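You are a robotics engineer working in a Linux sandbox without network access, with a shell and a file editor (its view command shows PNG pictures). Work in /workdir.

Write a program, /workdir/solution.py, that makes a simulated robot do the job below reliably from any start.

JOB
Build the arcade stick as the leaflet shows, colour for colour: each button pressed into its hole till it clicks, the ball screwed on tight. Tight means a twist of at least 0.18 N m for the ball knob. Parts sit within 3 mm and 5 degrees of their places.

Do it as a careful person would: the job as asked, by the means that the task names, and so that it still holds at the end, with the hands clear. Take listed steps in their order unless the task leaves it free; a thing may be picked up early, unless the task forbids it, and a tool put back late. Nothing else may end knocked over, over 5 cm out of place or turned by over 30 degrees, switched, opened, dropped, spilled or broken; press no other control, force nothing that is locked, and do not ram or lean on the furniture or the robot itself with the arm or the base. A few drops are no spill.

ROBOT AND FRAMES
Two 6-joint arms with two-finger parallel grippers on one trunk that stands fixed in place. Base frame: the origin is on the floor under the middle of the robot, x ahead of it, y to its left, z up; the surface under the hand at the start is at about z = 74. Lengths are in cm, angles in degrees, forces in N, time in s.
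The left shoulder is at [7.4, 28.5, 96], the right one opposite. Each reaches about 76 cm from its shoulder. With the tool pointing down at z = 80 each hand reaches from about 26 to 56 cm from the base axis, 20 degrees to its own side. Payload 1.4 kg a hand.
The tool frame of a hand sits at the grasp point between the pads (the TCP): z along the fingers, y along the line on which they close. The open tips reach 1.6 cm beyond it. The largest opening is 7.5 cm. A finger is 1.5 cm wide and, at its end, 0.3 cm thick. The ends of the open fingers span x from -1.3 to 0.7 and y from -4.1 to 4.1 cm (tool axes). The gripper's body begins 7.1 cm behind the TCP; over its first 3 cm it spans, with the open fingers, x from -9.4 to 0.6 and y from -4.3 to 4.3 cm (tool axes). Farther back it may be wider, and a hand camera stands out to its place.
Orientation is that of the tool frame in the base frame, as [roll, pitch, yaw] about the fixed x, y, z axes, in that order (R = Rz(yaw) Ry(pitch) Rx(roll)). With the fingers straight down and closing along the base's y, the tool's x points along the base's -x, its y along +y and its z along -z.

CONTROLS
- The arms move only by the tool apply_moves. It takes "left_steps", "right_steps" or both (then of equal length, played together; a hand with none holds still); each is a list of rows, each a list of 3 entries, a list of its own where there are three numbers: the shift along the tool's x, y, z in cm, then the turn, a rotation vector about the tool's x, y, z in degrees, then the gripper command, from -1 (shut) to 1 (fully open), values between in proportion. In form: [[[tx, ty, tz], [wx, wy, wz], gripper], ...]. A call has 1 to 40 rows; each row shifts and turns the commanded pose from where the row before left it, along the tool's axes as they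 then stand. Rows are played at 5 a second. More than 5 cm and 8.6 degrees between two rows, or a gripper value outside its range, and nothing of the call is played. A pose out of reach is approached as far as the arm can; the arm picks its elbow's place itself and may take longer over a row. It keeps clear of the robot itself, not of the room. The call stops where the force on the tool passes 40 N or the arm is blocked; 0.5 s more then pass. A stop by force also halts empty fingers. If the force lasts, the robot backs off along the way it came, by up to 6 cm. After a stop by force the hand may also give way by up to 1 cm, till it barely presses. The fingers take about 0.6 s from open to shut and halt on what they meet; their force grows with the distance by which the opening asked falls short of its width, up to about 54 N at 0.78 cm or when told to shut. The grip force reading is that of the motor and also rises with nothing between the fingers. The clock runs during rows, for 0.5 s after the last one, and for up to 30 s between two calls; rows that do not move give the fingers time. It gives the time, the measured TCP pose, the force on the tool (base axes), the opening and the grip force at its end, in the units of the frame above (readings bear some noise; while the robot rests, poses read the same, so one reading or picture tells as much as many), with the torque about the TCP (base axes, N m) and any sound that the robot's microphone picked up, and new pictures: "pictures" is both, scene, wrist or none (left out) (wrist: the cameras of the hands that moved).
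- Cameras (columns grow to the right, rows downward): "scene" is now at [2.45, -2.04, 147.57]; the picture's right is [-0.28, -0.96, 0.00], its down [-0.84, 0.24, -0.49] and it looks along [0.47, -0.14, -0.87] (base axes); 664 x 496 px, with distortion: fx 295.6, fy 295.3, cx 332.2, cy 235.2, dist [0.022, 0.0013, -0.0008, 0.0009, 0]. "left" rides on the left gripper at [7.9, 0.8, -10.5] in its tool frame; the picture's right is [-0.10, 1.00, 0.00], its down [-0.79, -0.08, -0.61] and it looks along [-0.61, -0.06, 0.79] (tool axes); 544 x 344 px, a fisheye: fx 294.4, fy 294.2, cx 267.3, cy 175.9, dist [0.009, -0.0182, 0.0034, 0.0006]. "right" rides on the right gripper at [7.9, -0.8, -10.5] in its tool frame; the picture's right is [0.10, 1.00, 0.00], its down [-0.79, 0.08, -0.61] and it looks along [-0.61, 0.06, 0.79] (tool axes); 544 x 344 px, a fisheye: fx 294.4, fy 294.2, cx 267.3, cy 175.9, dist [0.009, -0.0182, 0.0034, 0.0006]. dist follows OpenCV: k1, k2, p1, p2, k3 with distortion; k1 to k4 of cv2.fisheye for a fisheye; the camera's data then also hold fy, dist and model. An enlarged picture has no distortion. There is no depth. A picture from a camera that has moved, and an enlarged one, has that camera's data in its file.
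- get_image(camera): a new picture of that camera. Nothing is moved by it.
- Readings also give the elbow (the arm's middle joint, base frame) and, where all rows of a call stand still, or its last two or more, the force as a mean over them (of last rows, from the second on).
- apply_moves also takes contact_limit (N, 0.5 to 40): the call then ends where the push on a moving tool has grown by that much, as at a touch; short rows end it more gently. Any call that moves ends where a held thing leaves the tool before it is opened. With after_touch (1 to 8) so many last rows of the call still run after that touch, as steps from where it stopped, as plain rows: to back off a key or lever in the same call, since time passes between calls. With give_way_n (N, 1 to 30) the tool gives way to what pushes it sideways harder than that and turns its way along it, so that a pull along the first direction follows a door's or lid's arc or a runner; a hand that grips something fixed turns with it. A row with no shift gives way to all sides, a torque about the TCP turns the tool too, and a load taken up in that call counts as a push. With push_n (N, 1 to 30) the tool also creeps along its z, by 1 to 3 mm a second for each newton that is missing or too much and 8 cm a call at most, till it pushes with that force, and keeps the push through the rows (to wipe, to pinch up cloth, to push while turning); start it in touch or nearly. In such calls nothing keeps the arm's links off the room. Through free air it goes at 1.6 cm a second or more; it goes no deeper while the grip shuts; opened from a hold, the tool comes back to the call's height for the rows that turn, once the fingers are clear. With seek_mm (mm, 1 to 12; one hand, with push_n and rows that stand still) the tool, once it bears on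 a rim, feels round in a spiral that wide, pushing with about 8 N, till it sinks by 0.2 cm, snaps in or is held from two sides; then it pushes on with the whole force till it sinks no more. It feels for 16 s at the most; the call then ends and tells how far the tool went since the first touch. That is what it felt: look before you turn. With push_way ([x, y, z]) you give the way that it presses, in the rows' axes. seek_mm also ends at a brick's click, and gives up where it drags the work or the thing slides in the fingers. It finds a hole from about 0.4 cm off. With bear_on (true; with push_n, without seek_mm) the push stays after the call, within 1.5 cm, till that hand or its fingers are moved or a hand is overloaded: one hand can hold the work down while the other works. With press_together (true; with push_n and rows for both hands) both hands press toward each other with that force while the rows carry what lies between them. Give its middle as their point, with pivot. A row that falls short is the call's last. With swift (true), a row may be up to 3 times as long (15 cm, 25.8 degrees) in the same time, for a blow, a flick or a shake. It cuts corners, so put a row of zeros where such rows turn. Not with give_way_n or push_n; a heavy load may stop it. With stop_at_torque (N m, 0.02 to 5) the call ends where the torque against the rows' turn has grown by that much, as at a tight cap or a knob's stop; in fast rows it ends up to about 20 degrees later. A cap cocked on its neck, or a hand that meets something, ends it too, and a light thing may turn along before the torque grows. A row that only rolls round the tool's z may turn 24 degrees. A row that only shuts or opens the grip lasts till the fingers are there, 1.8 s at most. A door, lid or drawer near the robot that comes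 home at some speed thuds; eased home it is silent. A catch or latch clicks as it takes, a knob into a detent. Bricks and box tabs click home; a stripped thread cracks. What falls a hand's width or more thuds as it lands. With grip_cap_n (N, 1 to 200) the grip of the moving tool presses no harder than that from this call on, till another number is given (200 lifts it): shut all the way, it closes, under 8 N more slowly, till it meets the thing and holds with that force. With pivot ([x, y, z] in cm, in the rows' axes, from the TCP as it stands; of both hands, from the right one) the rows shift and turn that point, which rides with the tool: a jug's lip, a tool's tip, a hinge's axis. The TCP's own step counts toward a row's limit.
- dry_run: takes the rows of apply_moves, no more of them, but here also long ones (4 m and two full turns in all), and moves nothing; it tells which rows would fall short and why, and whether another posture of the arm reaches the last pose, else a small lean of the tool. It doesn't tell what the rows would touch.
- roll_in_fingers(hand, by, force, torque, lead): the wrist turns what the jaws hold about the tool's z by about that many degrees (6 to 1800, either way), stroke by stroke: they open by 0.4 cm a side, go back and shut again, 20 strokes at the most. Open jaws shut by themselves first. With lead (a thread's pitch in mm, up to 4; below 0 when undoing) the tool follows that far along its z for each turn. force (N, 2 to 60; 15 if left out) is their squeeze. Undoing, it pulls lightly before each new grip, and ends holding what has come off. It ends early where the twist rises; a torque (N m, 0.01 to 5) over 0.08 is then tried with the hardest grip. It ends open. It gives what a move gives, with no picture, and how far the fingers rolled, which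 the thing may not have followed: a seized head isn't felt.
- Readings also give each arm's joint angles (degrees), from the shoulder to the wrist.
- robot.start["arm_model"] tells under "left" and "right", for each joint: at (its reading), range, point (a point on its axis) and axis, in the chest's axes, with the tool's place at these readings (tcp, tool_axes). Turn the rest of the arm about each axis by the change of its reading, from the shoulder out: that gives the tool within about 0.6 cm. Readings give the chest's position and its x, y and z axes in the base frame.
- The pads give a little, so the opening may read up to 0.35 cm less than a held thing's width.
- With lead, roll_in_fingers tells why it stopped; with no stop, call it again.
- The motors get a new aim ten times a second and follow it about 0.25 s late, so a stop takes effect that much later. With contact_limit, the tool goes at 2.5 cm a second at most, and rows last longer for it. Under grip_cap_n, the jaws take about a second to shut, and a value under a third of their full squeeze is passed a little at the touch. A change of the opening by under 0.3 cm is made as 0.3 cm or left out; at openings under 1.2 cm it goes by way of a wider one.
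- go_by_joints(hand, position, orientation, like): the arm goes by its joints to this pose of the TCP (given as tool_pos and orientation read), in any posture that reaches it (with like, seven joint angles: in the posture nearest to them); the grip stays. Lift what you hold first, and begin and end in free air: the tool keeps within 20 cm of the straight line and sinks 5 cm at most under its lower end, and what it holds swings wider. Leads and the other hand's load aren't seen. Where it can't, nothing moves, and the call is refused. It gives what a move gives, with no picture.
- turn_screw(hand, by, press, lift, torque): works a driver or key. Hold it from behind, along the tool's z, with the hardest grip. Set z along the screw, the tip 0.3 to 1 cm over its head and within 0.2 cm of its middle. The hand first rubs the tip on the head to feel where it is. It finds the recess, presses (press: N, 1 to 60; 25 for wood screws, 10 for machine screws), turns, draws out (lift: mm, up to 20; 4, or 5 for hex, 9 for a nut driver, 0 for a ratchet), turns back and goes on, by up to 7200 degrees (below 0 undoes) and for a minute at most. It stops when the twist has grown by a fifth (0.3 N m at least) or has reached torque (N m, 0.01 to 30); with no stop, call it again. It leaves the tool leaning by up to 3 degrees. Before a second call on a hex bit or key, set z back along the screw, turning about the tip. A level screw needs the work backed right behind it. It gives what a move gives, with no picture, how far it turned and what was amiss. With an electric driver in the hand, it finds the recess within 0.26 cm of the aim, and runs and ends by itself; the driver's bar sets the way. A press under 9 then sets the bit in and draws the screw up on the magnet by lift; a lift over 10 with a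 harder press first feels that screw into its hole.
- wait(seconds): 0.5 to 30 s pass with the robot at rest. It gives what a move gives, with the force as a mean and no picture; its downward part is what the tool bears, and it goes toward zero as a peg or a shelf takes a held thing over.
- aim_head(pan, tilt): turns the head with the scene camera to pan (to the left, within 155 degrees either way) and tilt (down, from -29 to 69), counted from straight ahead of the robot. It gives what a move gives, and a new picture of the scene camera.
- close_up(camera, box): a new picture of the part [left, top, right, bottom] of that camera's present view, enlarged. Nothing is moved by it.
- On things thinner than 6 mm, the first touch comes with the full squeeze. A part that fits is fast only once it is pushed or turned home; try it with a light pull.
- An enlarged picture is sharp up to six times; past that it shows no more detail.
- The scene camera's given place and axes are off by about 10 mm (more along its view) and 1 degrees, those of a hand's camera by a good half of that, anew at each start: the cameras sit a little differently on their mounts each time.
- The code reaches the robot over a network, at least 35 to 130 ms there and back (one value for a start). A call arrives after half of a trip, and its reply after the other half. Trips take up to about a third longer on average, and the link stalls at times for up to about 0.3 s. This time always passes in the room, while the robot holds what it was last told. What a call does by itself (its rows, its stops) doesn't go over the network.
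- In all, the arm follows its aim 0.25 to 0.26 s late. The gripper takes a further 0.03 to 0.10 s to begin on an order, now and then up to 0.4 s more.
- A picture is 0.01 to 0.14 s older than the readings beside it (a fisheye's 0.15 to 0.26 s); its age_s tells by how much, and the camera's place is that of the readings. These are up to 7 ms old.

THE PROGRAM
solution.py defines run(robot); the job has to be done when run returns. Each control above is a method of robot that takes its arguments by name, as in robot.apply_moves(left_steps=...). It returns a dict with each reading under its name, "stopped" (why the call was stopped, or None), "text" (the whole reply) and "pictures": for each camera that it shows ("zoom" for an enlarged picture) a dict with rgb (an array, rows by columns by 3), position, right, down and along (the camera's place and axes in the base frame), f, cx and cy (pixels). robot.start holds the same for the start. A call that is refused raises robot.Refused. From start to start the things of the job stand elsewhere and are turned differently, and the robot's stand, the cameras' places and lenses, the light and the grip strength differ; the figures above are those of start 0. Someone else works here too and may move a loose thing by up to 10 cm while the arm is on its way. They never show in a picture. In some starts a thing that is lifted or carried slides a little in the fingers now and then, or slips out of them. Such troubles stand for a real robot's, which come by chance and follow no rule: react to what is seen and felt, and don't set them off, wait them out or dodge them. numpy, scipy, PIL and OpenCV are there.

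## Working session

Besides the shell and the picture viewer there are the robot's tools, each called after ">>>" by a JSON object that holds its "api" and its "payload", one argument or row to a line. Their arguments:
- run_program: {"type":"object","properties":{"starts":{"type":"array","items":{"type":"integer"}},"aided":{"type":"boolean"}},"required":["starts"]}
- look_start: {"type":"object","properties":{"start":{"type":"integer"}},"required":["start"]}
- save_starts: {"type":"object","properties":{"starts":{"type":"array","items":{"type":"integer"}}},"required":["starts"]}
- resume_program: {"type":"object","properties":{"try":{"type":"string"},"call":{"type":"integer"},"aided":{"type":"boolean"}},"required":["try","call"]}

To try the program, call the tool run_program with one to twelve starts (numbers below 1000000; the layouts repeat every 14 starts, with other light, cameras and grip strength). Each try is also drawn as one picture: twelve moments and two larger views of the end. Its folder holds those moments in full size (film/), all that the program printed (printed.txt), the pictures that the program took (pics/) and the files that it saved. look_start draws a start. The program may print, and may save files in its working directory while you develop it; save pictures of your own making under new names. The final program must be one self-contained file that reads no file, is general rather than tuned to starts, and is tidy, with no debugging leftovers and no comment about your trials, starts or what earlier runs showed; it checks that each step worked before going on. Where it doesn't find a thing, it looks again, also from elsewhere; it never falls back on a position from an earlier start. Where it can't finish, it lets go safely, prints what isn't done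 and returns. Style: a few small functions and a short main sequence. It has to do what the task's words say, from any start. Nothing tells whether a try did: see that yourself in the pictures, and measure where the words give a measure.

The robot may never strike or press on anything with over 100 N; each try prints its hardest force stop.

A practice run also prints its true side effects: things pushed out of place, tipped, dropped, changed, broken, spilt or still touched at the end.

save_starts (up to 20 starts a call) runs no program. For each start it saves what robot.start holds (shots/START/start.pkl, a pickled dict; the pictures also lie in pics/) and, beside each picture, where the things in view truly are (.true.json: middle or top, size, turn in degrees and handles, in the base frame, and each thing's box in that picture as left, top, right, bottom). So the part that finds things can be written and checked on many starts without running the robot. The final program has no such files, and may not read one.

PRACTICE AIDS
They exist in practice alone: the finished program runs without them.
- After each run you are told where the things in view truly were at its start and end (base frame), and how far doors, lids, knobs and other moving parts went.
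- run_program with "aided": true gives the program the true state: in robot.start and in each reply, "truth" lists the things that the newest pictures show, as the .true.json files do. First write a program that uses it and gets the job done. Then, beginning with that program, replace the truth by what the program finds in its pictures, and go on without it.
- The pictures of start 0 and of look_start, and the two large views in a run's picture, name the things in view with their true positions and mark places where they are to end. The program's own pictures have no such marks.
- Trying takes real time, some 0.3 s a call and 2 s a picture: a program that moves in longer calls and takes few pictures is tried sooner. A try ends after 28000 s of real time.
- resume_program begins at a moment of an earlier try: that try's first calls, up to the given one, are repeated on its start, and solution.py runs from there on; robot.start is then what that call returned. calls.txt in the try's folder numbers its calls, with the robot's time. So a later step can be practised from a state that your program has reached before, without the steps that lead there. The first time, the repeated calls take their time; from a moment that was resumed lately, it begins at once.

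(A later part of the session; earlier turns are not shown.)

```bash
cd /workdir; cat dev/m3_arm.py dev/m6_plan.py
```

```text
# ---------------------------------------------------------------- arms

JOINT_AXES = np.array([(0, 0, 1), (0, 1, 0), (0, 1, 0), (0, 1, 0), (1, 0, 0), (0, 0, -1.0)])
JOINT_POINTS = np.array([(0, 0, 0), (2, 0, 0), (2, 0, 26.4), (26.5, 0, 32.4), (26.5, 0, 25), (26.5, 0, 25.0)])
JOINT_ZERO = np.array([0, 0, 90, 90, 0, 0.0])
JOINT_LOW = np.array([-123, -63, 33, -86, -83, -116.0])
JOINT_HIGH = np.array([123, 115, 171, 86, 83, 116.0])
FLANGE = pose((22.1, 0, 8.37), np.diag([-1.0, 1.0, -1.0]))
UPPER_ARM, FOREARM, ELBOW_BEND = 26.4, np.hypot(24.5, 6), np.arctan2(6, 24.5)
BACKLASH = np.array([0.15, 0, 0, 0, 0.09, 0.04])
FRICTION = np.array([0.23, 0.3, 0.25, 0.18, 0.24, 0.16])  # by how much an aim leads before its joint moves
STIFFNESS = np.array([80, 80, 80, 10, 10, 10.0])
MODEL_DOUBT = np.r_[1, 1, 1, 5, 3, 4, [2.5] * 3, [0.7] * 3, [0.4] * 3, [0.5] * 3]
TRUNK_FRONT, TRUNK_TOP, SHOULDER_ROOM = 18.5, 87.0, 9.5  # in the base frame, with a margin
OPEN = 7.5


def forward(q):
    """The tool's pose, from the shoulder, for these joint angles."""
    R = turn(JOINT_AXES * (q - JOINT_ZERO)[..., None])
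    joints = pose(JOINT_POINTS - (R @ JOINT_POINTS[..., None])[..., 0], R)
    return functools.reduce(np.matmul, np.moveaxis(joints, -3, 0)) @ FLANGE


def backward(T, least_elbow=20.0):
    """The joint angles for poses of the tool; the arm is stretched where they lie too far."""
    def dot(a, b):
        return (a * b).sum(-1)

    x, y, z, p = np.moveaxis(T[..., :3, :], -1, 0)
    wrist = p - 4.4 * x - 16.63 * z
    out = unit(wrist * [1, 1, 0])
    normal = np.cross(UP, out)
    down = unit(z - dot(z, normal)[..., None] * normal)
    r, h = dot(wrist - 7.4 * down, out) - 2, (wrist - 7.4 * down) @ UP
    cosine = (r * r + h * h - UPPER_ARM ** 2 - FOREARM ** 2) / (2 * UPPER_ARM * FOREARM)
    bend = np.arccos(np.clip(cosine, -1, np.cos(np.radians(least_elbow) - ELBOW_BEND)))
    shoulder = np.arctan2(r, h) - np.arctan2(FOREARM * np.sin(bend), UPPER_ARM + FOREARM * np.cos(bend))
    elbow = bend + ELBOW_BEND
    pitch = np.pi - shoulder - elbow - np.arctan2(dot(down, out), down @ -UP)
    unrolled = np.cross(normal, down)
    return np.degrees(np.stack([np.arctan2(out[..., 1], out[..., 0]), shoulder, elbow, pitch,
                                np.arcsin(np.clip(dot(z, normal), -1, 1)),
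                                np.arctan2(dot(unrolled, -y), dot(unrolled, x))], -1))


def wind_up(q, force, torque=(0, 0, 0)):
    """By how much the joints' aims must lead them to exert this force and torque at the TCP."""
    T = forward(q)
    motions = [to_vector(inv(T) @ forward(q + 0.1 * step)) for step in np.eye(6)] / np.radians(0.1)
    load = np.r_[np.array(force) @ T[:3, :3] / 100, np.radians(np.array(torque) @ T[:3, :3])]
    return np.degrees(motions @ load / STIFFNESS)


def subdivided(path, pace):
    """A path of joint angles in steps that are short enough for a row."""
    dense = [path[0]]
    for q in path[1:]:
        step = to_vector(inv(forward(dense[-1])) @ forward(q))
        count = max(np.linalg.norm(step[:3]), np.linalg.norm(step[3:]) / 1.7, abs(q - dense[-1]).max() / 2.4) / pace
        dense += list(np.linspace(dense[-1], q, int(count) + 2)[1:])
    return dense


def hand_points(width):
    """Points on the hand, in the tool's frame: its camera, its body and its fingers."""
    points = [(x, y, z) for x, z in ((7.1, -11.1), (8.7, -9.9), (9.9, -11.4), (8.4, -12.7)) for y in (-1.8, 0, 1.8)]
    points += [(x, y, z) for x, z in ((-9.8, -5.5), (-6.5, -5.5), (-2.7, -7.1), (0.6, -7.1)) for y in (-4.3, -1.5, 1.5, 4.3)]
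    for z, far, thick in ((1.6, -0.6, 0.3), (0.5, -1.3, 0.45), (-1.2, -2.4, 0.7), (-3, -4, 1.5), (-5, -6, 2.2)):
        points += [(x, side * (width / 2 + y), z) for x in (far, 0, 0.6) for y in (0, thick) for side in (-1, 1)]
    return np.array(points)


class Arm:
    """One arm, with a model of how its true pose differs from its readings."""

    def __init__(self, robot, side):
        self.robot, self.side = robot, side
        self.shoulder = pose((6, 30 if side == "left" else -30, 96))
        self.lens = robot.start["pictures"][side]
        self.q, self.sounds = np.zeros(6), ""
        self.read(robot.start)
        self.sent, self.aim = self.q, forward(self.q)  # the command, as joint angles and as the rows add up
        self.grip, self.swaying, self.aim_known = 1.0, False, True
        self.hold = None  # the pose of what it holds, in the tool's frame
        self.stated_mount = inv(self.shoulder @ self.reading) @ camera_pose(self.lens)
        self.mount = self.stated_mount
        self.base, self.errors, self.sightings = np.eye(4), np.zeros(18), []
        self.offset = np.eye(4)  # what the latest picture showed to be amiss in the model

    def read(self, reply):
        self.reply = reply
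        R = Rotation.from_euler("xyz", reply[self.side + "_orientation"], degrees=True).as_matrix()
        self.reading = inv(self.shoulder) @ pose(reply[self.side + "_tool_pos"], R)
        motors = backward(self.reading)
        self.q = np.clip(self.q, motors - BACKLASH, motors + BACKLASH)
        self.width, self.borne = reply[self.side + "_gripper_width"], reply[self.side + "_force"][2]
        self.twist = reply[self.side + "_wrist_torque"][2]
        self.sounds += str(reply.get("heard", ""))

    def camera_at(self, q, errors):
        """Errors: joint offsets, the shoulder's place, the camera's place on the hand."""
        return self.base @ to_pose(errors[6:12]) @ forward(q + errors[:6]) @ self.stated_mount @ to_pose(errors[12:])

    @property
    def camera(self):
        return self.offset @ self.camera_at(self.q, self.errors)

    @property
    def tool(self):
        return self.tool_at(self.q)

    def tool_at(self, q):
        return self.offset @ self.camera_at(q, self.errors) @ inv(self.mount)

    @property
    def lowest(self):
        """The joints' lower limits. The more the wrist is off, the sooner a straight elbow lets the hand stray."""
        return np.maximum(JOINT_LOW, np.where(np.arange(6) == 2, 14 + 5.4 * abs(self.errors[3]), -180))

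    def leeway(self, q):
        """How far the joints are from their limits."""
        return np.minimum(q - self.lowest, JOINT_HIGH - q).min(-1)

    def joints(self, T):
        """The joint readings that put the fingers at these poses."""
        before = inv(self.offset @ self.base @ to_pose(self.errors[6:12]))
        after = self.mount @ inv(self.stated_mount @ to_pose(self.errors[12:]))
        return backward(before @ T @ after, self.lowest[2] + self.errors[2]) - self.errors[:6]

    def learn(self, view):
        """Takes in where a view truly was and refits the model."""
        self.sightings.append((self.q, view.T))

        def misses(x):
            gaps = [to_vector(inv(T) @ self.camera_at(q, x * MODEL_DOUBT)) for q, T in self.sightings]
            return np.r_[np.ravel(np.array(gaps) / np.repeat([0.08, 0.15], 3)), x]

        self.errors = least_squares(misses, self.errors / MODEL_DOUBT, max_nfev=15).x * MODEL_DOUBT

    def look(self, point, half_angle):
        self.rest()
        view = enlarge(self.robot, self.side, self.lens, apply(inv(self.camera), point), half_angle)
        view.T = self.camera
        return view

    def row(self, q):
        """The row that takes the aim to these joint angles, in the hundredths that the robot counts in."""
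        step = to_vector(inv(self.aim) @ forward(q)).round(2) * (abs(q - self.sent).max() > 1e-6)
        self.sent, self.aim, self.q = q, self.aim @ to_pose(step), np.clip(self.q, q - 1.0, q + 1.0)
        return [step[:3].tolist(), step[3:].tolist(), self.grip]

    def play(self, path, pace=3.0, **options):
        """Sends the joints' aims through these angles."""
        path = subdivided([self.sent, *path], pace)[1:]
        for first in range(0, len(path), 40):
            rows = [self.row(q) for q in path[first:first + 40]]
            self.read(self.robot.apply_moves(**{self.side + "_steps": rows}, **options))
            self.swaying = True
            if self.reply["stopped"] or "out of reach" in self.reply["text"]:
                why = self.reply["stopped"] or "out of reach"
                self.read(self.robot.wait(seconds=1))
                self.sent, self.aim, self.aim_known = self.q, forward(self.q), False
                raise Trouble(f"the {self.side} arm was stopped ({why})")

    def move(self, *poses):
        """Moves the fingers through these poses in straight lines."""
        start, path = self.tool, []
        for T in poses:
            shift, spin = T[:3, 3] - start[:3, 3], to_vector(inv(start) @ T)[3:]
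            count = int(max(np.linalg.norm(shift) / 2.5, np.linalg.norm(spin) / 4.5)) + 1
            path += [shifted(start, shift * k) @ pose(R=turn(spin * k)) for k in np.arange(1, count + 1) / count]
            start = T
        self.play(np.clip(self.joints(np.array(path)), self.lowest, JOINT_HIGH))

    def raised(self, T):
        """The pose, lifted as far as the hand and its load need to pass over everything."""
        points = apply(T, hand_points(5.0))
        from_case = np.linalg.norm(np.maximum(abs(points[:, :2]) - CASE_HALF, 0), axis=1)
        x, _, z = apply(self.shoulder @ forward(self.joints(T)), hand_points(5.0)).T
        lifts = np.r_[0, np.clip(10 - from_case, 1, 7.5) - points[:, 2], TRUNK_TOP + 2 - z - 3 * np.maximum(x - TRUNK_FRONT - 1, 0)]
        return shifted(T, UP * lifts.max())

    def travel(self, T):
        """Moves the fingers up, across and down to a pose."""
        first, last = self.joints(np.array([self.raised(self.tool), self.raised(T)]))
        across = np.linspace(first, last, int(abs(last - first).max() / 5) + 2)
        self.move(*[self.raised(self.tool_at(q)) for q in across], T)

    def nudged(self, q, shift):
        """The joint angles that shift the fingers from where these angles put them."""
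        return backward(shifted(forward(q), shift @ self.base[:3, :3]))

    def settle(self, T, tolerance):
        """Corrects, in free air, what the joints' friction has left of the way to a pose."""
        for _ in range(14):
            error = T[:3, 3] - self.tool[:3, 3]
            if (abs(error) < tolerance).all():
                return
            self.play([self.nudged(self.sent, np.clip(0.8 * error, -0.3, 0.3))])
        if (abs(error) - tolerance).max() > 0.3:
            raise Trouble(f"the {self.side} hand did not get to its place")

    def rest(self):
        """Lets the arm come to rest if it has moved since it last did."""
        if self.swaying:
            self.play([self.sent] * 2)
        self.swaying = False

    @property
    def parking(self):
        """Joint angles that keep the arm out of the head's view."""
        return backward(tool_pose(np.array([19.0, 14 if self.side == "left" else -14, 4]), 0, 0))

    def park(self):
        self.offset = np.eye(4)
        if abs(self.sent - self.parking).max() > 1:
            self.travel(self.tool_at(self.parking))
        if not self.aim_known:
            T = self.shoulder @ forward(self.parking)
            orientation = Rotation.from_matrix(T[:3, :3]).as_euler("xyz", degrees=True)
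            try:
                self.read(self.robot.go_by_joints(hand=self.side, position=T[:3, 3].tolist(),
                                                  orientation=orientation.tolist()))
            except self.robot.Refused as refusal:
                raise Trouble(f"the {self.side} arm could not be parked ({refusal})") from refusal
            self.sent, self.aim, self.aim_known = self.parking, forward(self.parking), True

    def set_grip(self, width, **options):
        self.grip = float(np.clip(2 * width / OPEN - 1, -1, 1))
        self.play([self.sent], **options)


# ---------------------------------------------------------------- planning

# Per part: the height at which it is held, and how far beyond the TCP that is.
HOLDS = {BUTTON: (2.1, 0.9), SLEEVE: (1.4, 1.2), WASHER: (0.1, 1.15), BALL: (1.58, 0.6)}
# Per part, the height of its foot: where it meets its seat, where it is let go and where it ends.
LEVELS = {BUTTON: (0.0, -0.8, -2.0), SLEEVE: (3.5, 1.2, -0.1), WASHER: (3.5, 1.2, 0.0), BALL: (3.5, 3.1, 2.5)}
SHORTFALLS = {BUTTON: 0.15, SLEEVE: 0.7, WASHER: 0.8, BALL: 0.2}  # how much higher it may be let go if it sticks
PUSHES = {BUTTON: 5.0, SLEEVE: 3.0, WASHER: 2.5, BALL: 2.5}  # N, the most that is used to get it there
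PICK_ROOM, SEAT_ROOM = 1.7, 0.6  # by how much the fingers open wider than a part
LEANS = np.arange(-180, 180, 4)
SPINS = pose(R=turn(np.outer(np.arange(-180, 180, 7.5), UP)))
DICE = np.random.default_rng(0)
SIGHT_LINE = np.vstack([np.linspace((7.9, 0.8 * y, -10.5), (2.6, 1.2 * y, -3.3), 5) for y in (-1, 1)])
FIXTURES = [(*STICK[:2], 0.5, 3.5), (-6.8, 18, 0.8, BOARD_Z + 0.9), (-6.8, -18, 0.8, BOARD_Z + 0.9)]
STOPOVERS = ([(-6.3, y) for y in (-10, -5, 0, 5, 10)] + [(-13.3, y) for y in range(-24, 25, 6)]
             + [(x, y) for x in (-20, -26, -32) for y in range(-24, 25, 6)])


def clearance(points, posts):
    """How far these points are from table, board, case, leaflet and posts (x, y, radius, top)."""
    def box(middle, half, top):
        gaps = np.concatenate([abs(points[..., :2] - middle) - half, points[..., 2:] - top], -1)
        return np.linalg.norm(np.maximum(gaps, 0), axis=-1) + np.minimum(gaps.max(-1), 0)

    x, y, z = np.moveaxis(points, -1, 0)
    gaps = [z - TABLE_Z, 20 - x, box(0, CASE_HALF, 0), box(BOARD_MIDDLE, BOARD_HALF, BOARD_Z)]
    return np.min(gaps + [np.maximum(np.hypot(x - a, y - b) - radius, z - top) for a, b, radius, top in posts], 0)


def awkwardness(arm, tools, width, posts):
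    """How poor each of these poses of the tool is for this arm; infinite where it can't be used."""
    q = arm.joints(tools)
    slack = np.minimum(arm.leeway(q), arm.leeway(arm.joints(shifted(tools, 4 * UP))) + 1)
    usable = (slack > 0) & (tools[..., 2, 2] < 0.1)
    tools, q = tools[usable], q[usable]
    points = apply(forward(q), hand_points(width))
    x, _, z = np.moveaxis(points + arm.shoulder[:3, 3], -1, 0)
    gap = np.min([clearance(apply(tools, np.vstack([hand_points(width), SIGHT_LINE])), posts).min(-1),
                  np.maximum(x - TRUNK_FRONT, z - TRUNK_TOP).min(-1),
                  np.linalg.norm(points[..., :2], axis=-1).min(-1) - SHOULDER_ROOM], 0)
    costs = np.full(slack.shape, np.inf)
    costs[usable] = (np.where(gap > -0.15, 0.4 / np.maximum(gap, 0.012), np.inf) + 5 / np.maximum(slack[usable] - 3, 0.15)
                     + (q[:, 4] / 70) ** 2 + (q[:, 5] / 110) ** 2 + 1 + tools[:, 2, 2])
    return costs


def best_spin(arm, T, hold, width, posts):
    """The pose T of a turned part, spun about its axis as suits the hand that has it in this hold."""
    costs = awkwardness(arm, T @ SPINS @ inv(hold), width, posts)
    if np.isinf(costs.min()):
        raise Trouble(f"the {arm.side} hand has no room there")
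    return T @ SPINS[costs.argmin()]


def free_spots(posts):
    """Where a part may be put down for a new grip, the roomiest first."""
    spots = [np.array([x, y, floor_z(np.array([x, y]))]) for x, y in STOPOVERS]
    room = [min(np.hypot(spot[0] - x, spot[1] - y) - radius for x, y, radius, _ in posts) for spot in spots]
    return [spots[k] for k in np.argsort(room)[::-1] if room[k] > (2.2 if spots[k][2] == 0 else 3.5)]


def first_leg(arms, part, seat, stops, posts, whim):
    """The easiest way of a part to its seat, with new grips at these stops where they help.

    Gives its cost and, for its first leg, the arm, the part's pose in the tool's frame,
    its pose at the start and that at the stop, which is None for the seat.
    """
    shape, starts = part.shape, part.likenesses
    height, depth = HOLDS[shape]
    holds = [inv(tool_pose(UP * height, 0, lean, depth)) for lean in LEANS]
    grasps = SPINS @ np.linalg.inv(holds)[:, None]
    places = [shifted(pose(seat), UP * LEVELS[shape][1]), *stops, *starts]
    rooms = [SEAT_ROOM] + [PICK_ROOM] * (len(places) - 1)
    costs = np.array([[awkwardness(arm, T @ grasps, 2 * shape.radius + room, posts).min(1)
                       for T, room in zip(places, rooms)] for arm in arms])
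    flatness = np.maximum(abs(LEANS) - 28, 0) / 7 if shape is WASHER else np.maximum(abs(LEANS - 8) - 32, 0) / 10
    costs[:, 0] += np.where(flatness < 2.7, flatness ** 2, np.inf)  # the more it leans, the less the camera sees
    legs = 4 + costs[:, :, None] + costs[:, None, :-len(starts)]  # by arm, from, to, lean
    to_go = np.r_[0, np.full(len(stops), np.inf)]
    for _ in range(3):
        to_go = np.minimum(to_go, (legs.min((0, 3))[:-len(starts)] + to_go).min(1))
    totals = legs[:, -len(starts):] + to_go[:, None] + DICE.uniform(0, whim, (len(arms), 1, 1, len(LEANS)))
    totals[:, :, 0] += 5 * whim
    arm, start, stop, lean = np.unravel_index(totals.argmin(), totals.shape)
    return totals.min(), arms[arm], holds[lean], starts[start], places[stop] if stop else None


def plan(arms, parts, seat, posts, whim):
    """The first leg for the part that is easiest to bring; `whim` favours other ways, above all a new grip."""
    shape, spots = parts[0].shape, free_spots(posts)
    standing = [shape.resting(spot) for spot in spots if shape is not WASHER]
    lying = [shape.resting(spot, a) for spot in spots[:8] for a in range(0, 360, 45) if shape.lying and spot[2] < 0]
    for stops, enough in (([], 13), (standing, 26), (standing + lying, np.inf)):
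        ways = [first_leg(arms, part, seat, stops, apart_from(part, posts), whim) + (part,) for part in parts]
        cost, *leg = min(ways, key=lambda way: way[0])
        if cost < enough:
            return leg
    raise Trouble(f"no hand can bring the {parts[0]} to its place")


def apart_from(part, posts):
    return [post for post in posts if np.linalg.norm(post[:2] - part.middle[:2]) > 1.4]
```

```bash
cd /workdir; cat dev/m7_hand.py dev/m8_job.py; cat dev/dbg.py dev/full.py
```

```text
# ---------------------------------------------------------------- using a hand's camera

def calibrate(arm):
    """Learns from pictures of the panel where the hand's camera truly is."""
    toward = heading_of(-arm.base[:3, 3])
    for swing, lean, distance in ((0, 25, 30), (-35, 25, 26), (0, 15, 42), (35, 25, 26), (30, 45, 20),
                                  (0, 45, 17), (-30, 45, 20), (0, 40, 42)):
        T = tool_pose(np.zeros(3), toward + swing, lean)
        sight = turn(UP * (toward + swing)) @ turn([0, 70 - lean, 0])[:, 0]
        poses = [shifted(T, -d * sight - (T @ arm.mount)[:3, 3]) for d in range(distance, 60)]
        reachable = [q for q in arm.joints(np.array(poses)) if arm.leeway(q) > 6]
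        if reachable:
            arm.play(reachable[:1])
            view = arm.look(np.zeros(3), 32 if distance < 40 else 22)
            swing_to_panel(view, 5.25 if arm.sightings else 12)
            if fit_panel(view) > 300:
                arm.learn(view)
    if len(arm.sightings) < 3:
        raise Trouble(f"the {arm.side} hand's camera did not find the case")


def find_fingers(arm):
    """Learns where the fingertips are in the camera's view, with the table behind them."""
    for heading in (0, 20, -20):
        arm.play([backward(tool_pose(np.array([26.0, 0, -4]), heading, 0))])
        gap = np.eye(4)
        for width, span, depths in ((0, 2.0, np.arange(-1, 1.1, 0.5)), (6, 0.3, np.arange(-2.5, 2.5, 0.1))):
            arm.set_grip(width)
            view, tips = arm.look(apply(arm.tool @ gap, UP * 1.2), 18), Fingertips(arm.width)
            fits = [fit_part(view, tips, T, (0.2, 0.2, 0.2, 0.3, 0.3, 0.3))
                    for T in search(view, tips, [arm.tool @ gap], span, depths)[:5]]
            T, share = max(fits, key=lambda fit: fit[1])
            gap = inv(arm.tool) @ T
        if share > 0.82:
            arm.mount = inv(gap) @ arm.mount
            return
    raise Trouble(f"the {arm.side} fingertips were not seen")


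def find_panel(arm, point):
    """Corrects the arm's pose by the panel's marks about a point; tells whether they were found."""
    view = arm.look(point, 32)
    believed = view.T
    slide_to_panel(view, 1.2)
    found = fit_panel(view, (0.4, 1.0), (8, 5, 3, 2.5)) > 45 and np.linalg.norm(to_vector(view.T @ inv(believed))[3:]) < 2.5
    if found:
        arm.offset = view.T @ inv(believed) @ arm.offset
    return found


def find_part(arm, part, span):
    """Corrects the arm's pose by the sight of a part."""
    view = arm.look(part.middle, 17)
    T = see(view, part.shape, part.colour, [part.T], span, np.linspace(-span, span, 7) * 0.8, (0.4, 0.4, 0.4, 0.5, 0.5, 8))
    if T is None:
        raise Trouble(f"the {part} is not where it was")
    arm.offset = part.T @ inv(T) @ arm.offset


def find_hold(arm, part):
    """Measures how the part sits in the fingers; tells whether that is about as was thought."""
    shape = part.shape
    view = arm.look(apply(arm.tool @ arm.hold, UP * shape.height / 2), 14)
    view.jaws, pinch = (arm.tool, arm.width), pose(UP * HOLDS[shape][1])
    tilts = itertools.product((0, -8, 8, -16, 16) if shape is not BALL else (0,), (0, -7, 7) if shape is WASHER else (0,))
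    turns = [turn([0, pitch, 0]) @ turn(roll * np.cross([0, 1, 0], arm.hold[:3, 2])) for pitch, roll in tilts]
    guesses = arm.tool @ pinch @ pose(R=np.array(turns)) @ inv(pinch) @ arm.hold
    T = see(view, shape, part.colour, guesses, 0.7, np.linspace(-0.6, 0.6, 5), (0.4,) * 3 + (0.1 if shape is BALL else 4,) * 3)
    if T is None or (abs(apply(inv(arm.tool @ pinch) @ T, UP * HOLDS[shape][0])) > (1.0, 0.3, 1.0)).any():
        raise Trouble(f"the {part} is not properly in the fingers")
    change, arm.hold = to_vector(inv(arm.tool @ arm.hold) @ T), inv(arm.tool) @ T
    return np.linalg.norm(change[:3]) < 0.7 and np.linalg.norm(change[3:]) < 6


# ---------------------------------------------------------------- handling parts

def pick(arm, part, hold, posts):
    """Takes a part so that it has this pose in the tool's frame."""
    width = 2 * part.shape.radius
    part.T = best_spin(arm, part.T, hold, width + PICK_ROOM, posts)
    grasp = part.T @ inv(hold)
    arm.set_grip(width + PICK_ROOM)
    arm.travel(shifted(grasp, 4 * UP))
    find_part(arm, part, 1.5)
    arm.move(shifted(grasp, 0.5 * UP))
    arm.settle(grasp, 0.25)
    find_part(arm, part, 0.5)
    arm.settle(grasp, (0.2, 0.2, 0.15))
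    hold = inv(arm.tool) @ part.T
    arm.set_grip(0, grip_cap_n=25)
    if abs(arm.width + 0.15 - width) > 0.3:
        arm.set_grip(width + PICK_ROOM)
        raise Trouble(f"the fingers missed the {part}")
    arm.hold = shifted(hold, (0, -apply(hold, UP * HOLDS[part.shape][0])[1], 0))


def feel_down(arm, goal, push, widest):
    """Lowers the held part's foot to a goal; tells by how much it fell short.

    Where the part catches, the hand bears straight down with up to `push` and then stirs, up to `widest`.
    """
    aim, slack, error = arm.sent, arm.sent - arm.q, goal - (arm.tool @ arm.hold)[:3, 3]
    lead = load = radius = 0.0
    for _ in range(60):
        down = np.clip(0.6 - lead, 0, max(0.25, -lead))
        aim = arm.nudged(aim, np.r_[np.clip(0.7 * error[:2], -0.2, 0.2) * (error[2] < -0.35), -down])
        stirs = [arm.nudged(aim, radius * level(a)) - aim for a in range(0, 720, 60) if radius] + [np.zeros(6)]
        arm.play(aim + wind_up(arm.q, -load * UP) + stirs + FRICTION * np.sign(stirs))
        before, error = error, goal - (arm.tool @ arm.hold)[:3, 3]
        lead += down - (error[2] - before[2])
        if lead < 0.55:
            load, radius = max(load - 0.5, 0), 0.0
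        elif load < push:
            load += 0.5
        else:
            radius += 0.04
        if error[2] > -0.1 or radius > widest:
            break
    arm.play([arm.q + slack])
    return -error[2] if np.hypot(*error[:2]) < 0.6 else np.inf


def release(arm, width):
    arm.set_grip(width)
    arm.hold = None
    arm.move(shifted(arm.tool, 3 * UP))


def put_down(arm, part, T):
    """Sets the held part down at a pose, by feel."""
    arm.travel(shifted(T @ inv(arm.hold), 1.5 * UP))
    arm.settle(shifted(T @ inv(arm.hold), UP), 0.3)
    feel_down(arm, T[:3, 3] - 1.5 * UP, 1.5, 0)
    release(arm, 2 * part.shape.radius + PICK_ROOM)


def line_up(arm, part, seat, posts):
    """Brings the held part just over its seat; gives the pose to lower it to, or None if it slid meanwhile."""
    (mouth, deep, _), width = LEVELS[part.shape], 2 * part.shape.radius + SEAT_ROOM
    T = best_spin(arm, pose(seat + UP * deep), arm.hold, width, posts)

    def held_as_planned():
        return find_hold(arm, part) and np.isfinite(awkwardness(arm, T[None] @ inv(arm.hold), width, posts)[0])

    hover = max(mouth + 2 - deep, 3.5 - (T @ inv(arm.hold) @ arm.mount)[2, 3])
    arm.travel(shifted(T @ inv(arm.hold), UP * hover))
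    if not find_panel(arm, seat + UP * mouth):
        raise Trouble("the case is not where it was")
    if not held_as_planned():
        return None
    over = shifted(T @ inv(arm.hold), UP * (mouth + 0.8 - deep))
    arm.move(shifted(over, 0.3 * UP))
    arm.settle(over, (0.15, 0.15, 0.3))
    if arm.camera[2, 3] > 2.5:
        find_panel(arm, seat + UP * mouth)
    if not held_as_planned():
        return None
    arm.settle(shifted(T @ inv(arm.hold), UP * (mouth + 0.8 - deep)), (0.2, 0.2, 0.4))
    return T


def insert(arm, part, seat, posts):
    """Puts the held part into its hole or onto the shaft."""
    arm.offset = np.eye(4)
    for _ in range(4):
        T = line_up(arm, part, seat, posts)
        if T is not None and feel_down(arm, T[:3, 3], PUSHES[part.shape], 0.3) < SHORTFALLS[part.shape]:
            release(arm, 2 * part.shape.radius + SEAT_ROOM)
            return
    raise Trouble(f"the {part} would not go in")


def press(arms, hole, posts):
    """Presses a button with the shut fingers, harder and harder till it clicks."""
    tip = pose((-0.45, 0, -1.6))
    tools = np.array([tool_pose(hole + UP, a, lean) @ tip for a in range(-90, 90, 5) for lean in range(0, 70, 2)])
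    costs = np.array([awkwardness(arm, tools, 0, posts) + 4 * tools[:, 2, 2] for arm in arms])
    if np.isinf(costs.min()):
        raise Trouble("no hand can press the button")
    arm, T = arms[costs.min(1).argmin()], tools[costs.min(0).argmin()]
    arm.set_grip(0, grip_cap_n=200)
    arm.travel(shifted(T, UP * max(1.5, 3.5 - (T @ arm.mount)[2, 3])))
    if not find_panel(arm, hole):
        raise Trouble("the case is not where it was")
    arm.move(shifted(T, 0.4 * UP))
    arm.settle(shifted(T, 0.2 * UP), (0.2, 0.2, 0.3))
    q = arm.joints(T) + arm.sent - arm.q
    resting = q + wind_up(q, -5 * UP)
    arm.play([resting] * 2, pace=2)
    for force in range(15, 28, 3):
        arm.play([q + wind_up(q, -force * UP), resting], pace=4.9)
        if "snap" in arm.sounds:
            break
    arm.play([q], pace=2)


LIGHT_GRIP, FIRM_GRIP, HARD_GRIP = 25, 36, 52  # N; the pads slip on the ball before the thread can come to harm
DRAG, TIGHT = 0.15, 0.35  # N m, as read: the most that a free ball takes, the least that a tight one does


def widest_stroke(arms, posts):
    """The arm and the tool's poses for the longest clockwise turn of the ball."""
    strokes = []
    for arm, lean in itertools.product(arms, range(24, 57, 4)):
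        tools = np.array([tool_pose(STICK + UP * 4.1, a, lean, HOLDS[BALL][1]) for a in range(120, -121, -5)])
        usable = np.flatnonzero(awkwardness(arm, tools, 4.8, posts) < 4.5)
        for run in np.split(usable, np.flatnonzero(np.diff(usable) > 1) + 1):
            spare = max(len(run) - 19, 0) // 2
            strokes.append((min(len(run), 19) - lean / 8, arm, tools[run[spare:spare + 19]]))
    _, arm, tools = max(strokes, key=lambda stroke: stroke[0])
    if len(tools) < 3:
        raise Trouble("no hand can turn the ball")
    return arm, tools


def twist(arm, tools, grip):
    """Grips the ball, turns it through these poses and lets go; gives the torque that it took at the end."""
    slack = arm.sent - arm.q
    try:
        arm.set_grip(0, grip_cap_n=grip)
        if abs(arm.width - 3.3) > 0.3:
            raise Trouble("the fingers missed the ball")
        arm.play(arm.joints(shifted(tools, -0.5 * UP)) + slack)
        loaded = arm.twist
    finally:
        arm.set_grip(4.8)
    return loaded - arm.twist


def screw(arms, ball, posts):
    """Turns the ball in long strokes while it is free, and in short, firm ones till it is tight."""
    arm, tools = widest_stroke(arms, posts)
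    tools = shifted(tools, ball.middle + UP * (HOLDS[BALL][0] - BALL.height / 2 - 4.1) - STICK)
    arm.set_grip(4.8)
    arm.travel(shifted(tools[0], 3 * UP))
    find_part(arm, ball, 1.2)
    arm.move(tools[0])
    free, tight, grip = False, 0, FIRM_GRIP
    for count in range(12 * 72 // (len(tools) - 1)):
        arm.settle(tools[0], 0.25)
        if count % 4 == 0 or not free:
            find_part(arm, ball, 0.5)
            arm.settle(tools[0], 0.25)
        stroke = tools if free else tools[:7]
        torque = twist(arm, stroke[1:], LIGHT_GRIP if free else grip)
        if free or torque < DRAG:
            free, tight = torque < DRAG, 0
        elif torque < TIGHT:  # the pads slipped too soon
            grip = min(grip + 4, HARD_GRIP)
        else:
            tight += 1
        if tight == 2:
            return
        arm.move(*stroke[::-1])
    raise Trouble("the ball did not get tight")
# ---------------------------------------------------------------- the job

def attempt(step, *arguments):
    """Tells whether a step worked."""
    try:
        step(*arguments)
    except Trouble as trouble:
        print(f"Setback: {trouble}.")
        return False
    return True


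class Job:
    def __init__(self, robot):
        self.arms = [Arm(robot, side) for side in ("left", "right")]
        self.head, self.fitted, self.posts = Head(robot), [], FIXTURES

    def step_back(self):
        """Parks the arms and finds the case anew; gives a close view of it."""
        for arm in self.arms:
            if not any(attempt(arm.park) for _ in range(3)):
                raise Trouble(f"the {arm.side} arm is stuck")
        view = self.head.find_case(min(len(self.fitted), len(HOLES)))
        case = inv(self.head.to_case)
        for arm in self.arms:
            arm.base = inv(pose(case[:3, 3], turn(UP * heading_of(case[:3, 0])))) @ arm.shoulder
        return view

    def prepare(self):
        """Gets to know the hands; gives the buttons' colours."""
        for arm in self.arms:
            arm.play([arm.parking])
        self.head.turn()
        self.step_back()
        colours = self.head.read_leaflet()
        for arm in self.arms:
            calibrate(arm)
            find_fingers(arm)
            arm.park()
        return colours

    def find(self, shape, colour):
        """The loose parts of this kind. Notes what stands in the hands' way."""
        for eye in (self.head, *self.arms):
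            blobs = [(tint, point) for tint, point in survey(eye)
                     if all(np.linalg.norm((point - part.middle)[:2]) > 2.4 for part in self.fitted)]
            if eye is self.head:
                self.posts = (FIXTURES + [(*point[:2], 1.9, point[2] + 1.4) for _, point in blobs]
                              + [(*part.middle[:2], radius, top) for part in self.fitted[:len(HOLES)]
                                 for radius, top in ((1.6, 0.25), (1.2, 0.75))])
            parts = [inspect(eye, shape, colour, point) for tint, point in blobs if tint == colour]
            if any(parts):
                return [part for part in parts if part]
        self.head.turn()
        raise Trouble(f"no loose {colour} {shape.name} is in sight")

    def seated(self, shape, colour, seat):
        """The part as it sits in its hole or on the shaft, or None."""
        view, (_, deep, home) = self.step_back(), LEVELS[shape]
        poses = [pose(seat + UP * z) for z in np.arange(home, deep + SHORTFALLS[shape] + 0.15, 0.1)]
        T, share, tint = best_fit(view, shape, colour, poses, 0, (0,), (0.03, 0.03, 0.3, 1, 1, 1))
        return Part(shape, colour, T) if share > (0.38 if tint > 0.6 else 0.52) else None

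    def carry(self, shape, colour, seat, failures):
        """Carries a part to its seat, or a stage nearer. If that fails, it puts the part back."""
        parts = self.find(shape, colour)
        parts = [part for part in parts if floor_z(part.middle) == 0] or parts  # the panel is cleared first
        arm, hold, T, stop, part = plan(self.arms, parts, seat, self.posts, whim=2 * max(failures - 1, 0))
        part, self.posts = Part(shape, colour, T), apart_from(part, self.posts)
        pick(arm, part, hold, self.posts)
        offset = arm.offset
        try:
            if stop is None:
                insert(arm, part, seat, self.posts)
            else:
                put_down(arm, part, best_spin(arm, stop, arm.hold, 2 * shape.radius + PICK_ROOM, self.posts))
        except Trouble:
            if arm.width > shape.radius:
                arm.offset = offset
                if not attempt(put_down, arm, part, part.T):
                    release(arm, OPEN)
            raise

    def bring(self, shape, colour, seat):
        """Gets a part into its hole or onto the shaft."""
        failures = 0
        for _ in range(14):
            part = self.seated(shape, colour, seat)
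            if part:
                return part
            failures = 0 if attempt(self.carry, shape, colour, seat, failures) else failures + 1
        raise Trouble(f"the {colour} {shape.name} could not be fitted")

    def fit_button(self, colour, hole):
        for arm in self.arms:
            arm.sounds = ""
        for _ in range(4):
            part = self.bring(BUTTON, colour, hole)
            if any("snap" in arm.sounds for arm in self.arms):
                self.fitted.append(part)
                return
            attempt(press, self.arms, hole, self.posts)
        raise Trouble(f"the {part} did not click")

    def slip_on(self, shape, colour):
        part = self.bring(shape, colour, STICK)
        if part.T[2, 3] > LEVELS[shape][2] + 0.25:
            raise Trouble(f"the {part} did not go all the way down")
        self.fitted.append(part)

    def fit_ball(self, colour):
        tight = False
        for _ in range(8):
            ball = self.bring(BALL, colour, STICK)
            if tight and ball.T[2, 3] < LEVELS[BALL][2] + 0.25:
                self.fitted.append(ball)
                return
            tight = attempt(screw, self.arms, ball, self.posts)
        raise Trouble("the ball could not be screwed tight")


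def run(robot):
    job = Job(robot)
    try:
        for colour, hole in zip(job.prepare(), HOLES):
            job.fit_button(colour, hole)
        job.slip_on(SLEEVE, "blue")
        job.slip_on(WASHER, "orange")
        job.bring(SLEEVE, "blue", STICK)  # in case the washer has drawn it off
        job.fit_ball("blue")
        print("The arcade stick is built.")
    except Trouble as trouble:
        parts = [f"button {k + 1}" for k in range(len(HOLES))] + ["sleeve", "washer", "ball"]
        print(f"Given up, as {trouble}. Not done: {', '.join(parts[len(job.fitted):])}.")
        for arm in job.arms:
            attempt(arm.park)


# ---- debugging
import pickle,traceback,time,builtins,os
np.set_printoptions(precision=2,suppress=True,linewidth=220)
LOG=[];_f=None;G={'n':0,'t':0,'C':None,'last':None}
def say(*a):
    global _f
    if _f is None: _f=open('dbg.txt','w')
    builtins.print(*a,file=_f,flush=True)
def print(*a):
    say('>>>',*a,*G.pop('pr',[]))
    if not str(a[0]).startswith('Setback'): builtins.print(*a)
def keep(tag,view=None,**kw):
    if view is not None:
        kw.update(rgb=view.rgb.astype(np.uint8),f=view.f,centre=view.centre,T=view.T.copy(),jaws=view.jaws)
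    LOG.append(tag)
    pickle.dump(dict(tag=tag,**kw),open(f'k{len(LOG):03d}_{tag}.pkl','wb'));return len(LOG)
def notes(r): return [l for l in r['text'].split('\n') if not l.startswith(('left_','right_','left joints','right joints','chest','head','t:'))]
class Spy:
    def __init__(s,r): s.r=r;s.start=r.start;s.Refused=r.Refused
    def __getattr__(s,name):
        def f(**kw):
            r=getattr(s.r,name)(**kw);G['n']+=1;G['t']=r.get('t',G['t'])
            if 'truth' in r: G['last']=r['truth']
            if name not in('get_image','aim_head','close_up'):
                n=[l[:200] for l in notes(r) if not l.startswith('stops so far')]
                if n: say('   !!',G['n'],name,n)
            return r
        return f
def true(name,near):
    if not G['last'] or G['C'] is None: return ''
    c=[t for t in G['last'] if 'case' in t['name']]
    if c: G['C']=pose(np.r_[c[0]['centre'][:2],80],turn(UP*(c[0]['yaw']+90)))
    L=[(apply(inv(G['C']),t['centre']),t.get('tilt'),t.get('yaw')) for t in G['last'] if name in t['name']]
    return min(L,key=lambda t:np.linalg.norm(t[0]-near)) if L else ''
def wrap(name,before=None,after=None,owner=None):
    f=getattr(owner,name) if owner else globals()[name]
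    def g(*a,**k):
        if before: before(*a,**k)
        r=f(*a,**k)
        if after: after(r,*a,**k)
        return r
    setattr(owner,name,g) if owner else globals().__setitem__(name,g)
def st(a): return f'tool {a.tool[:3,3]} dq {a.sent-a.q} F {a.reply[a.side+"_force"]} w {a.width} {a.reply[a.side+"_grasp_force"]}'
def _see(r,view,shape,colour,poses,span,depths,doubt):
    T,share,tint=r;m=apply(T,UP*shape.height/2);import sys;who=sys._getframe(2).f_code.co_name
    if who=='see':
        who=sys._getframe(3).f_code.co_name;ok=share>((.47 if colour=='white' else 0.55) if tint>(0.7 if colour=='white' else 0.3) else 1 if shape is BUTTON else .8)
    elif who=='inspect': ok=share>.55 and tint>.7;who='tumbled'
    else: ok=share>(.38 if tint>.6 else .52)
    n=keep(who,view,P=T,shape=shape.name,colour=colour,poses=poses,a=(span,depths,doubt),k={})
    say(f'    k{n} {who} {colour} {shape.name}','OK' if ok else 'none',f'{share:.2f} {tint:.2f}',m,'d',m-apply(poses[0],UP*shape.height/2),f'tilt {angle(T[:3,2],UP):.1f}',true(shape.name,m))
wrap('best_fit',after=_see)
def _fp0(view,*a): G['T']=view.T
def _fp(r,view,*a):
    import sys;who=sys._getframe(2).f_code.co_name;n=keep(who,view) if who=='find_panel' or r<300 else 0
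    if who!='calibrate' or r<320: say(f'    k{n} {who} marks',r,'cam z',round(view.T[2,3],1),to_vector(view.T@inv(G['T'])) if who=='find_case' else '')
wrap('fit_panel',before=_fp0,after=_fp)
wrap('find_panel',after=lambda r,a,p:say('      offset',apply(a.offset,p)-p,to_vector(a.offset)[3:]))
wrap('survey',after=lambda r,eye:say('    survey',*[f'{c[0]}({p[0]:.0f},{p[1]:.0f})' for c,p in r]))
wrap('plan',after=lambda r,*a,**k:say('  plan',r[0].side,'lean',round(angle(inv(r[1])[:3,2],-UP)),'from',r[2][:3,3],'to',None if r[3] is None else (r[3][:3,3],r[3][:3,2])))
wrap('pick',after=lambda r,a,*x:say('    picked',st(a)))
_feel=feel_down
def feel_down(a,goal,*x):
    G['fd']=(goal,[],a.borne);r='EXC'
    try:
        r=_feel(a,goal,*x);return r
    finally:
        say('    feel',r if r=='EXC' else round(r,2),len(G['fd'][1]),'foot',(a.tool@a.hold)[:3,3]-goal,'|',*G['fd'][1][:-1]);G['fd']=None
def _s0(*a): G['nudges']=0
def _s1(r,a,T,tol):
    if G['nudges']>7: say('      settle',G['nudges'],T[:3,3]-a.tool[:3,3])
wrap('settle',before=_s0,after=_s1,owner=Arm)
def _wu(r,q,f): G['force']=-f[2]
wrap('wind_up',after=_wu)
def _pl(r,a,path,*x,**k):
    G['nudges']=G.get('nudges',0)+1;F=G.pop('force',0)
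    if G.get('fd'):
        e=(a.tool@a.hold)[:3,3]-G['fd'][0];G['fd'][1].append(f'{e[2]:.1f}{"w" if len(path)>1 else ""}({10*np.hypot(*e[:2]):.1f}'+(f',{F:g}:{a.borne-G["fd"][2]:.0f})' if F else ')'))
    elif F: G.setdefault('pr',[]).append(f'{F:.0f}:{a.borne:.0f}{apply(a.tool,(.45,0,1.6)).round(1)}');G['pa']=a
    if len(path)>4: G['sk']=f'{a.twist} {st(a)}'
wrap('play',after=_pl,owner=Arm)
def _pr(r,arms,hole,posts): say('  press',G['pa'].side,round(angle(G['pa'].tool[:3,2],-UP)),hole,*G.pop('pr'))
wrap('press',after=_pr)
wrap('twist',after=lambda r,a,t,g:say(f'    stroke {r:.2f}',len(t),g,G['sk']))
wrap('widest_stroke',after=lambda r,*a:say('  stroke',r[0].side,len(r[1]),round(angle(r[1][0][:3,2],-UP))))
def _ck(j,shape,colour,seat):
    say(f'== {colour} {shape.name} {seat} call {G["n"]} t {G["t"]} wall {time.time()-G["w"]:.0f}')
    skip=('robot','reply','lens','aims')
    pickle.dump(dict(n=G['n'],C=G['C'],arms=[{k:v for k,v in vars(a).items() if k not in skip} for a in j.arms],to_case=j.head.to_case,
        lens={k:v for k,v in j.head.lens.items()},fitted=[(p.shape.name,p.colour,p.T) for p in j.fitted],posts=j.posts,colours=G['colours']),open(f'ck{G["n"]}.pkl','wb'))
wrap('bring',before=_ck,owner=Job)
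def _pp(r,j):
    G['colours']=r;say('leaflet',r,'case',inv(j.head.to_case)[:3,3])
    for a in j.arms: say(' ',a.side,len(a.sightings),a.errors[:6])
wrap('prepare',after=_pp,owner=Job)
def resume(robot,f):
    d=pickle.load(open('/workdir/runs/'+f,'rb'));j=Job.__new__(Job);j.arms=[];G.update(n=d['n'],C=d['C'],colours=d['colours'])
    for v in d['arms']:
        a=Arm.__new__(Arm);a.aim_known=True;a.__dict__.update(v);a.aim=v.get('aim',forward(a.sent));a.robot=robot;a.lens=robot.get_image(camera=a.side)['pictures'][a.side];a.read(robot.wait(seconds=.5));j.arms.append(a)
    h=j.head=Head.__new__(Head);h.robot=robot;h.to_case=d['to_case'];h.lens=d['lens'];h.aims=itertools.cycle(((-20,45),(20,45),(0,60),(0,50)))
    j.fitted=[Part(globals()[n.upper()],c,T) for n,c,T in d['fitted']];j.posts=d['posts'];return j
def rest_of(j,upto=11):
    steps=[lambda c=c,h=h:j.fit_button(c,h) for c,h in zip(G['colours'],HOLES)]+[lambda:j.slip_on(SLEEVE,'blue'),lambda:j.slip_on(WASHER,'orange'),lambda:j.fit_ball('blue')]
    for s in steps[len(j.fitted):upto]: s()
    print('done')
main=run
def run(robot):
    G['w']=time.time();c=[t for t in robot.start.get('truth',[]) if 'case' in t['name']]
    if c: G['C']=pose(np.r_[c[0]['centre'][:2],80],turn(UP*(c[0]['yaw']+90)))
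    try: main(Spy(robot))
    except Exception: print(traceback.format_exc())
    say('end call',G['n'],'t',G['t'],'wall',round(time.time()-G['w']))
```

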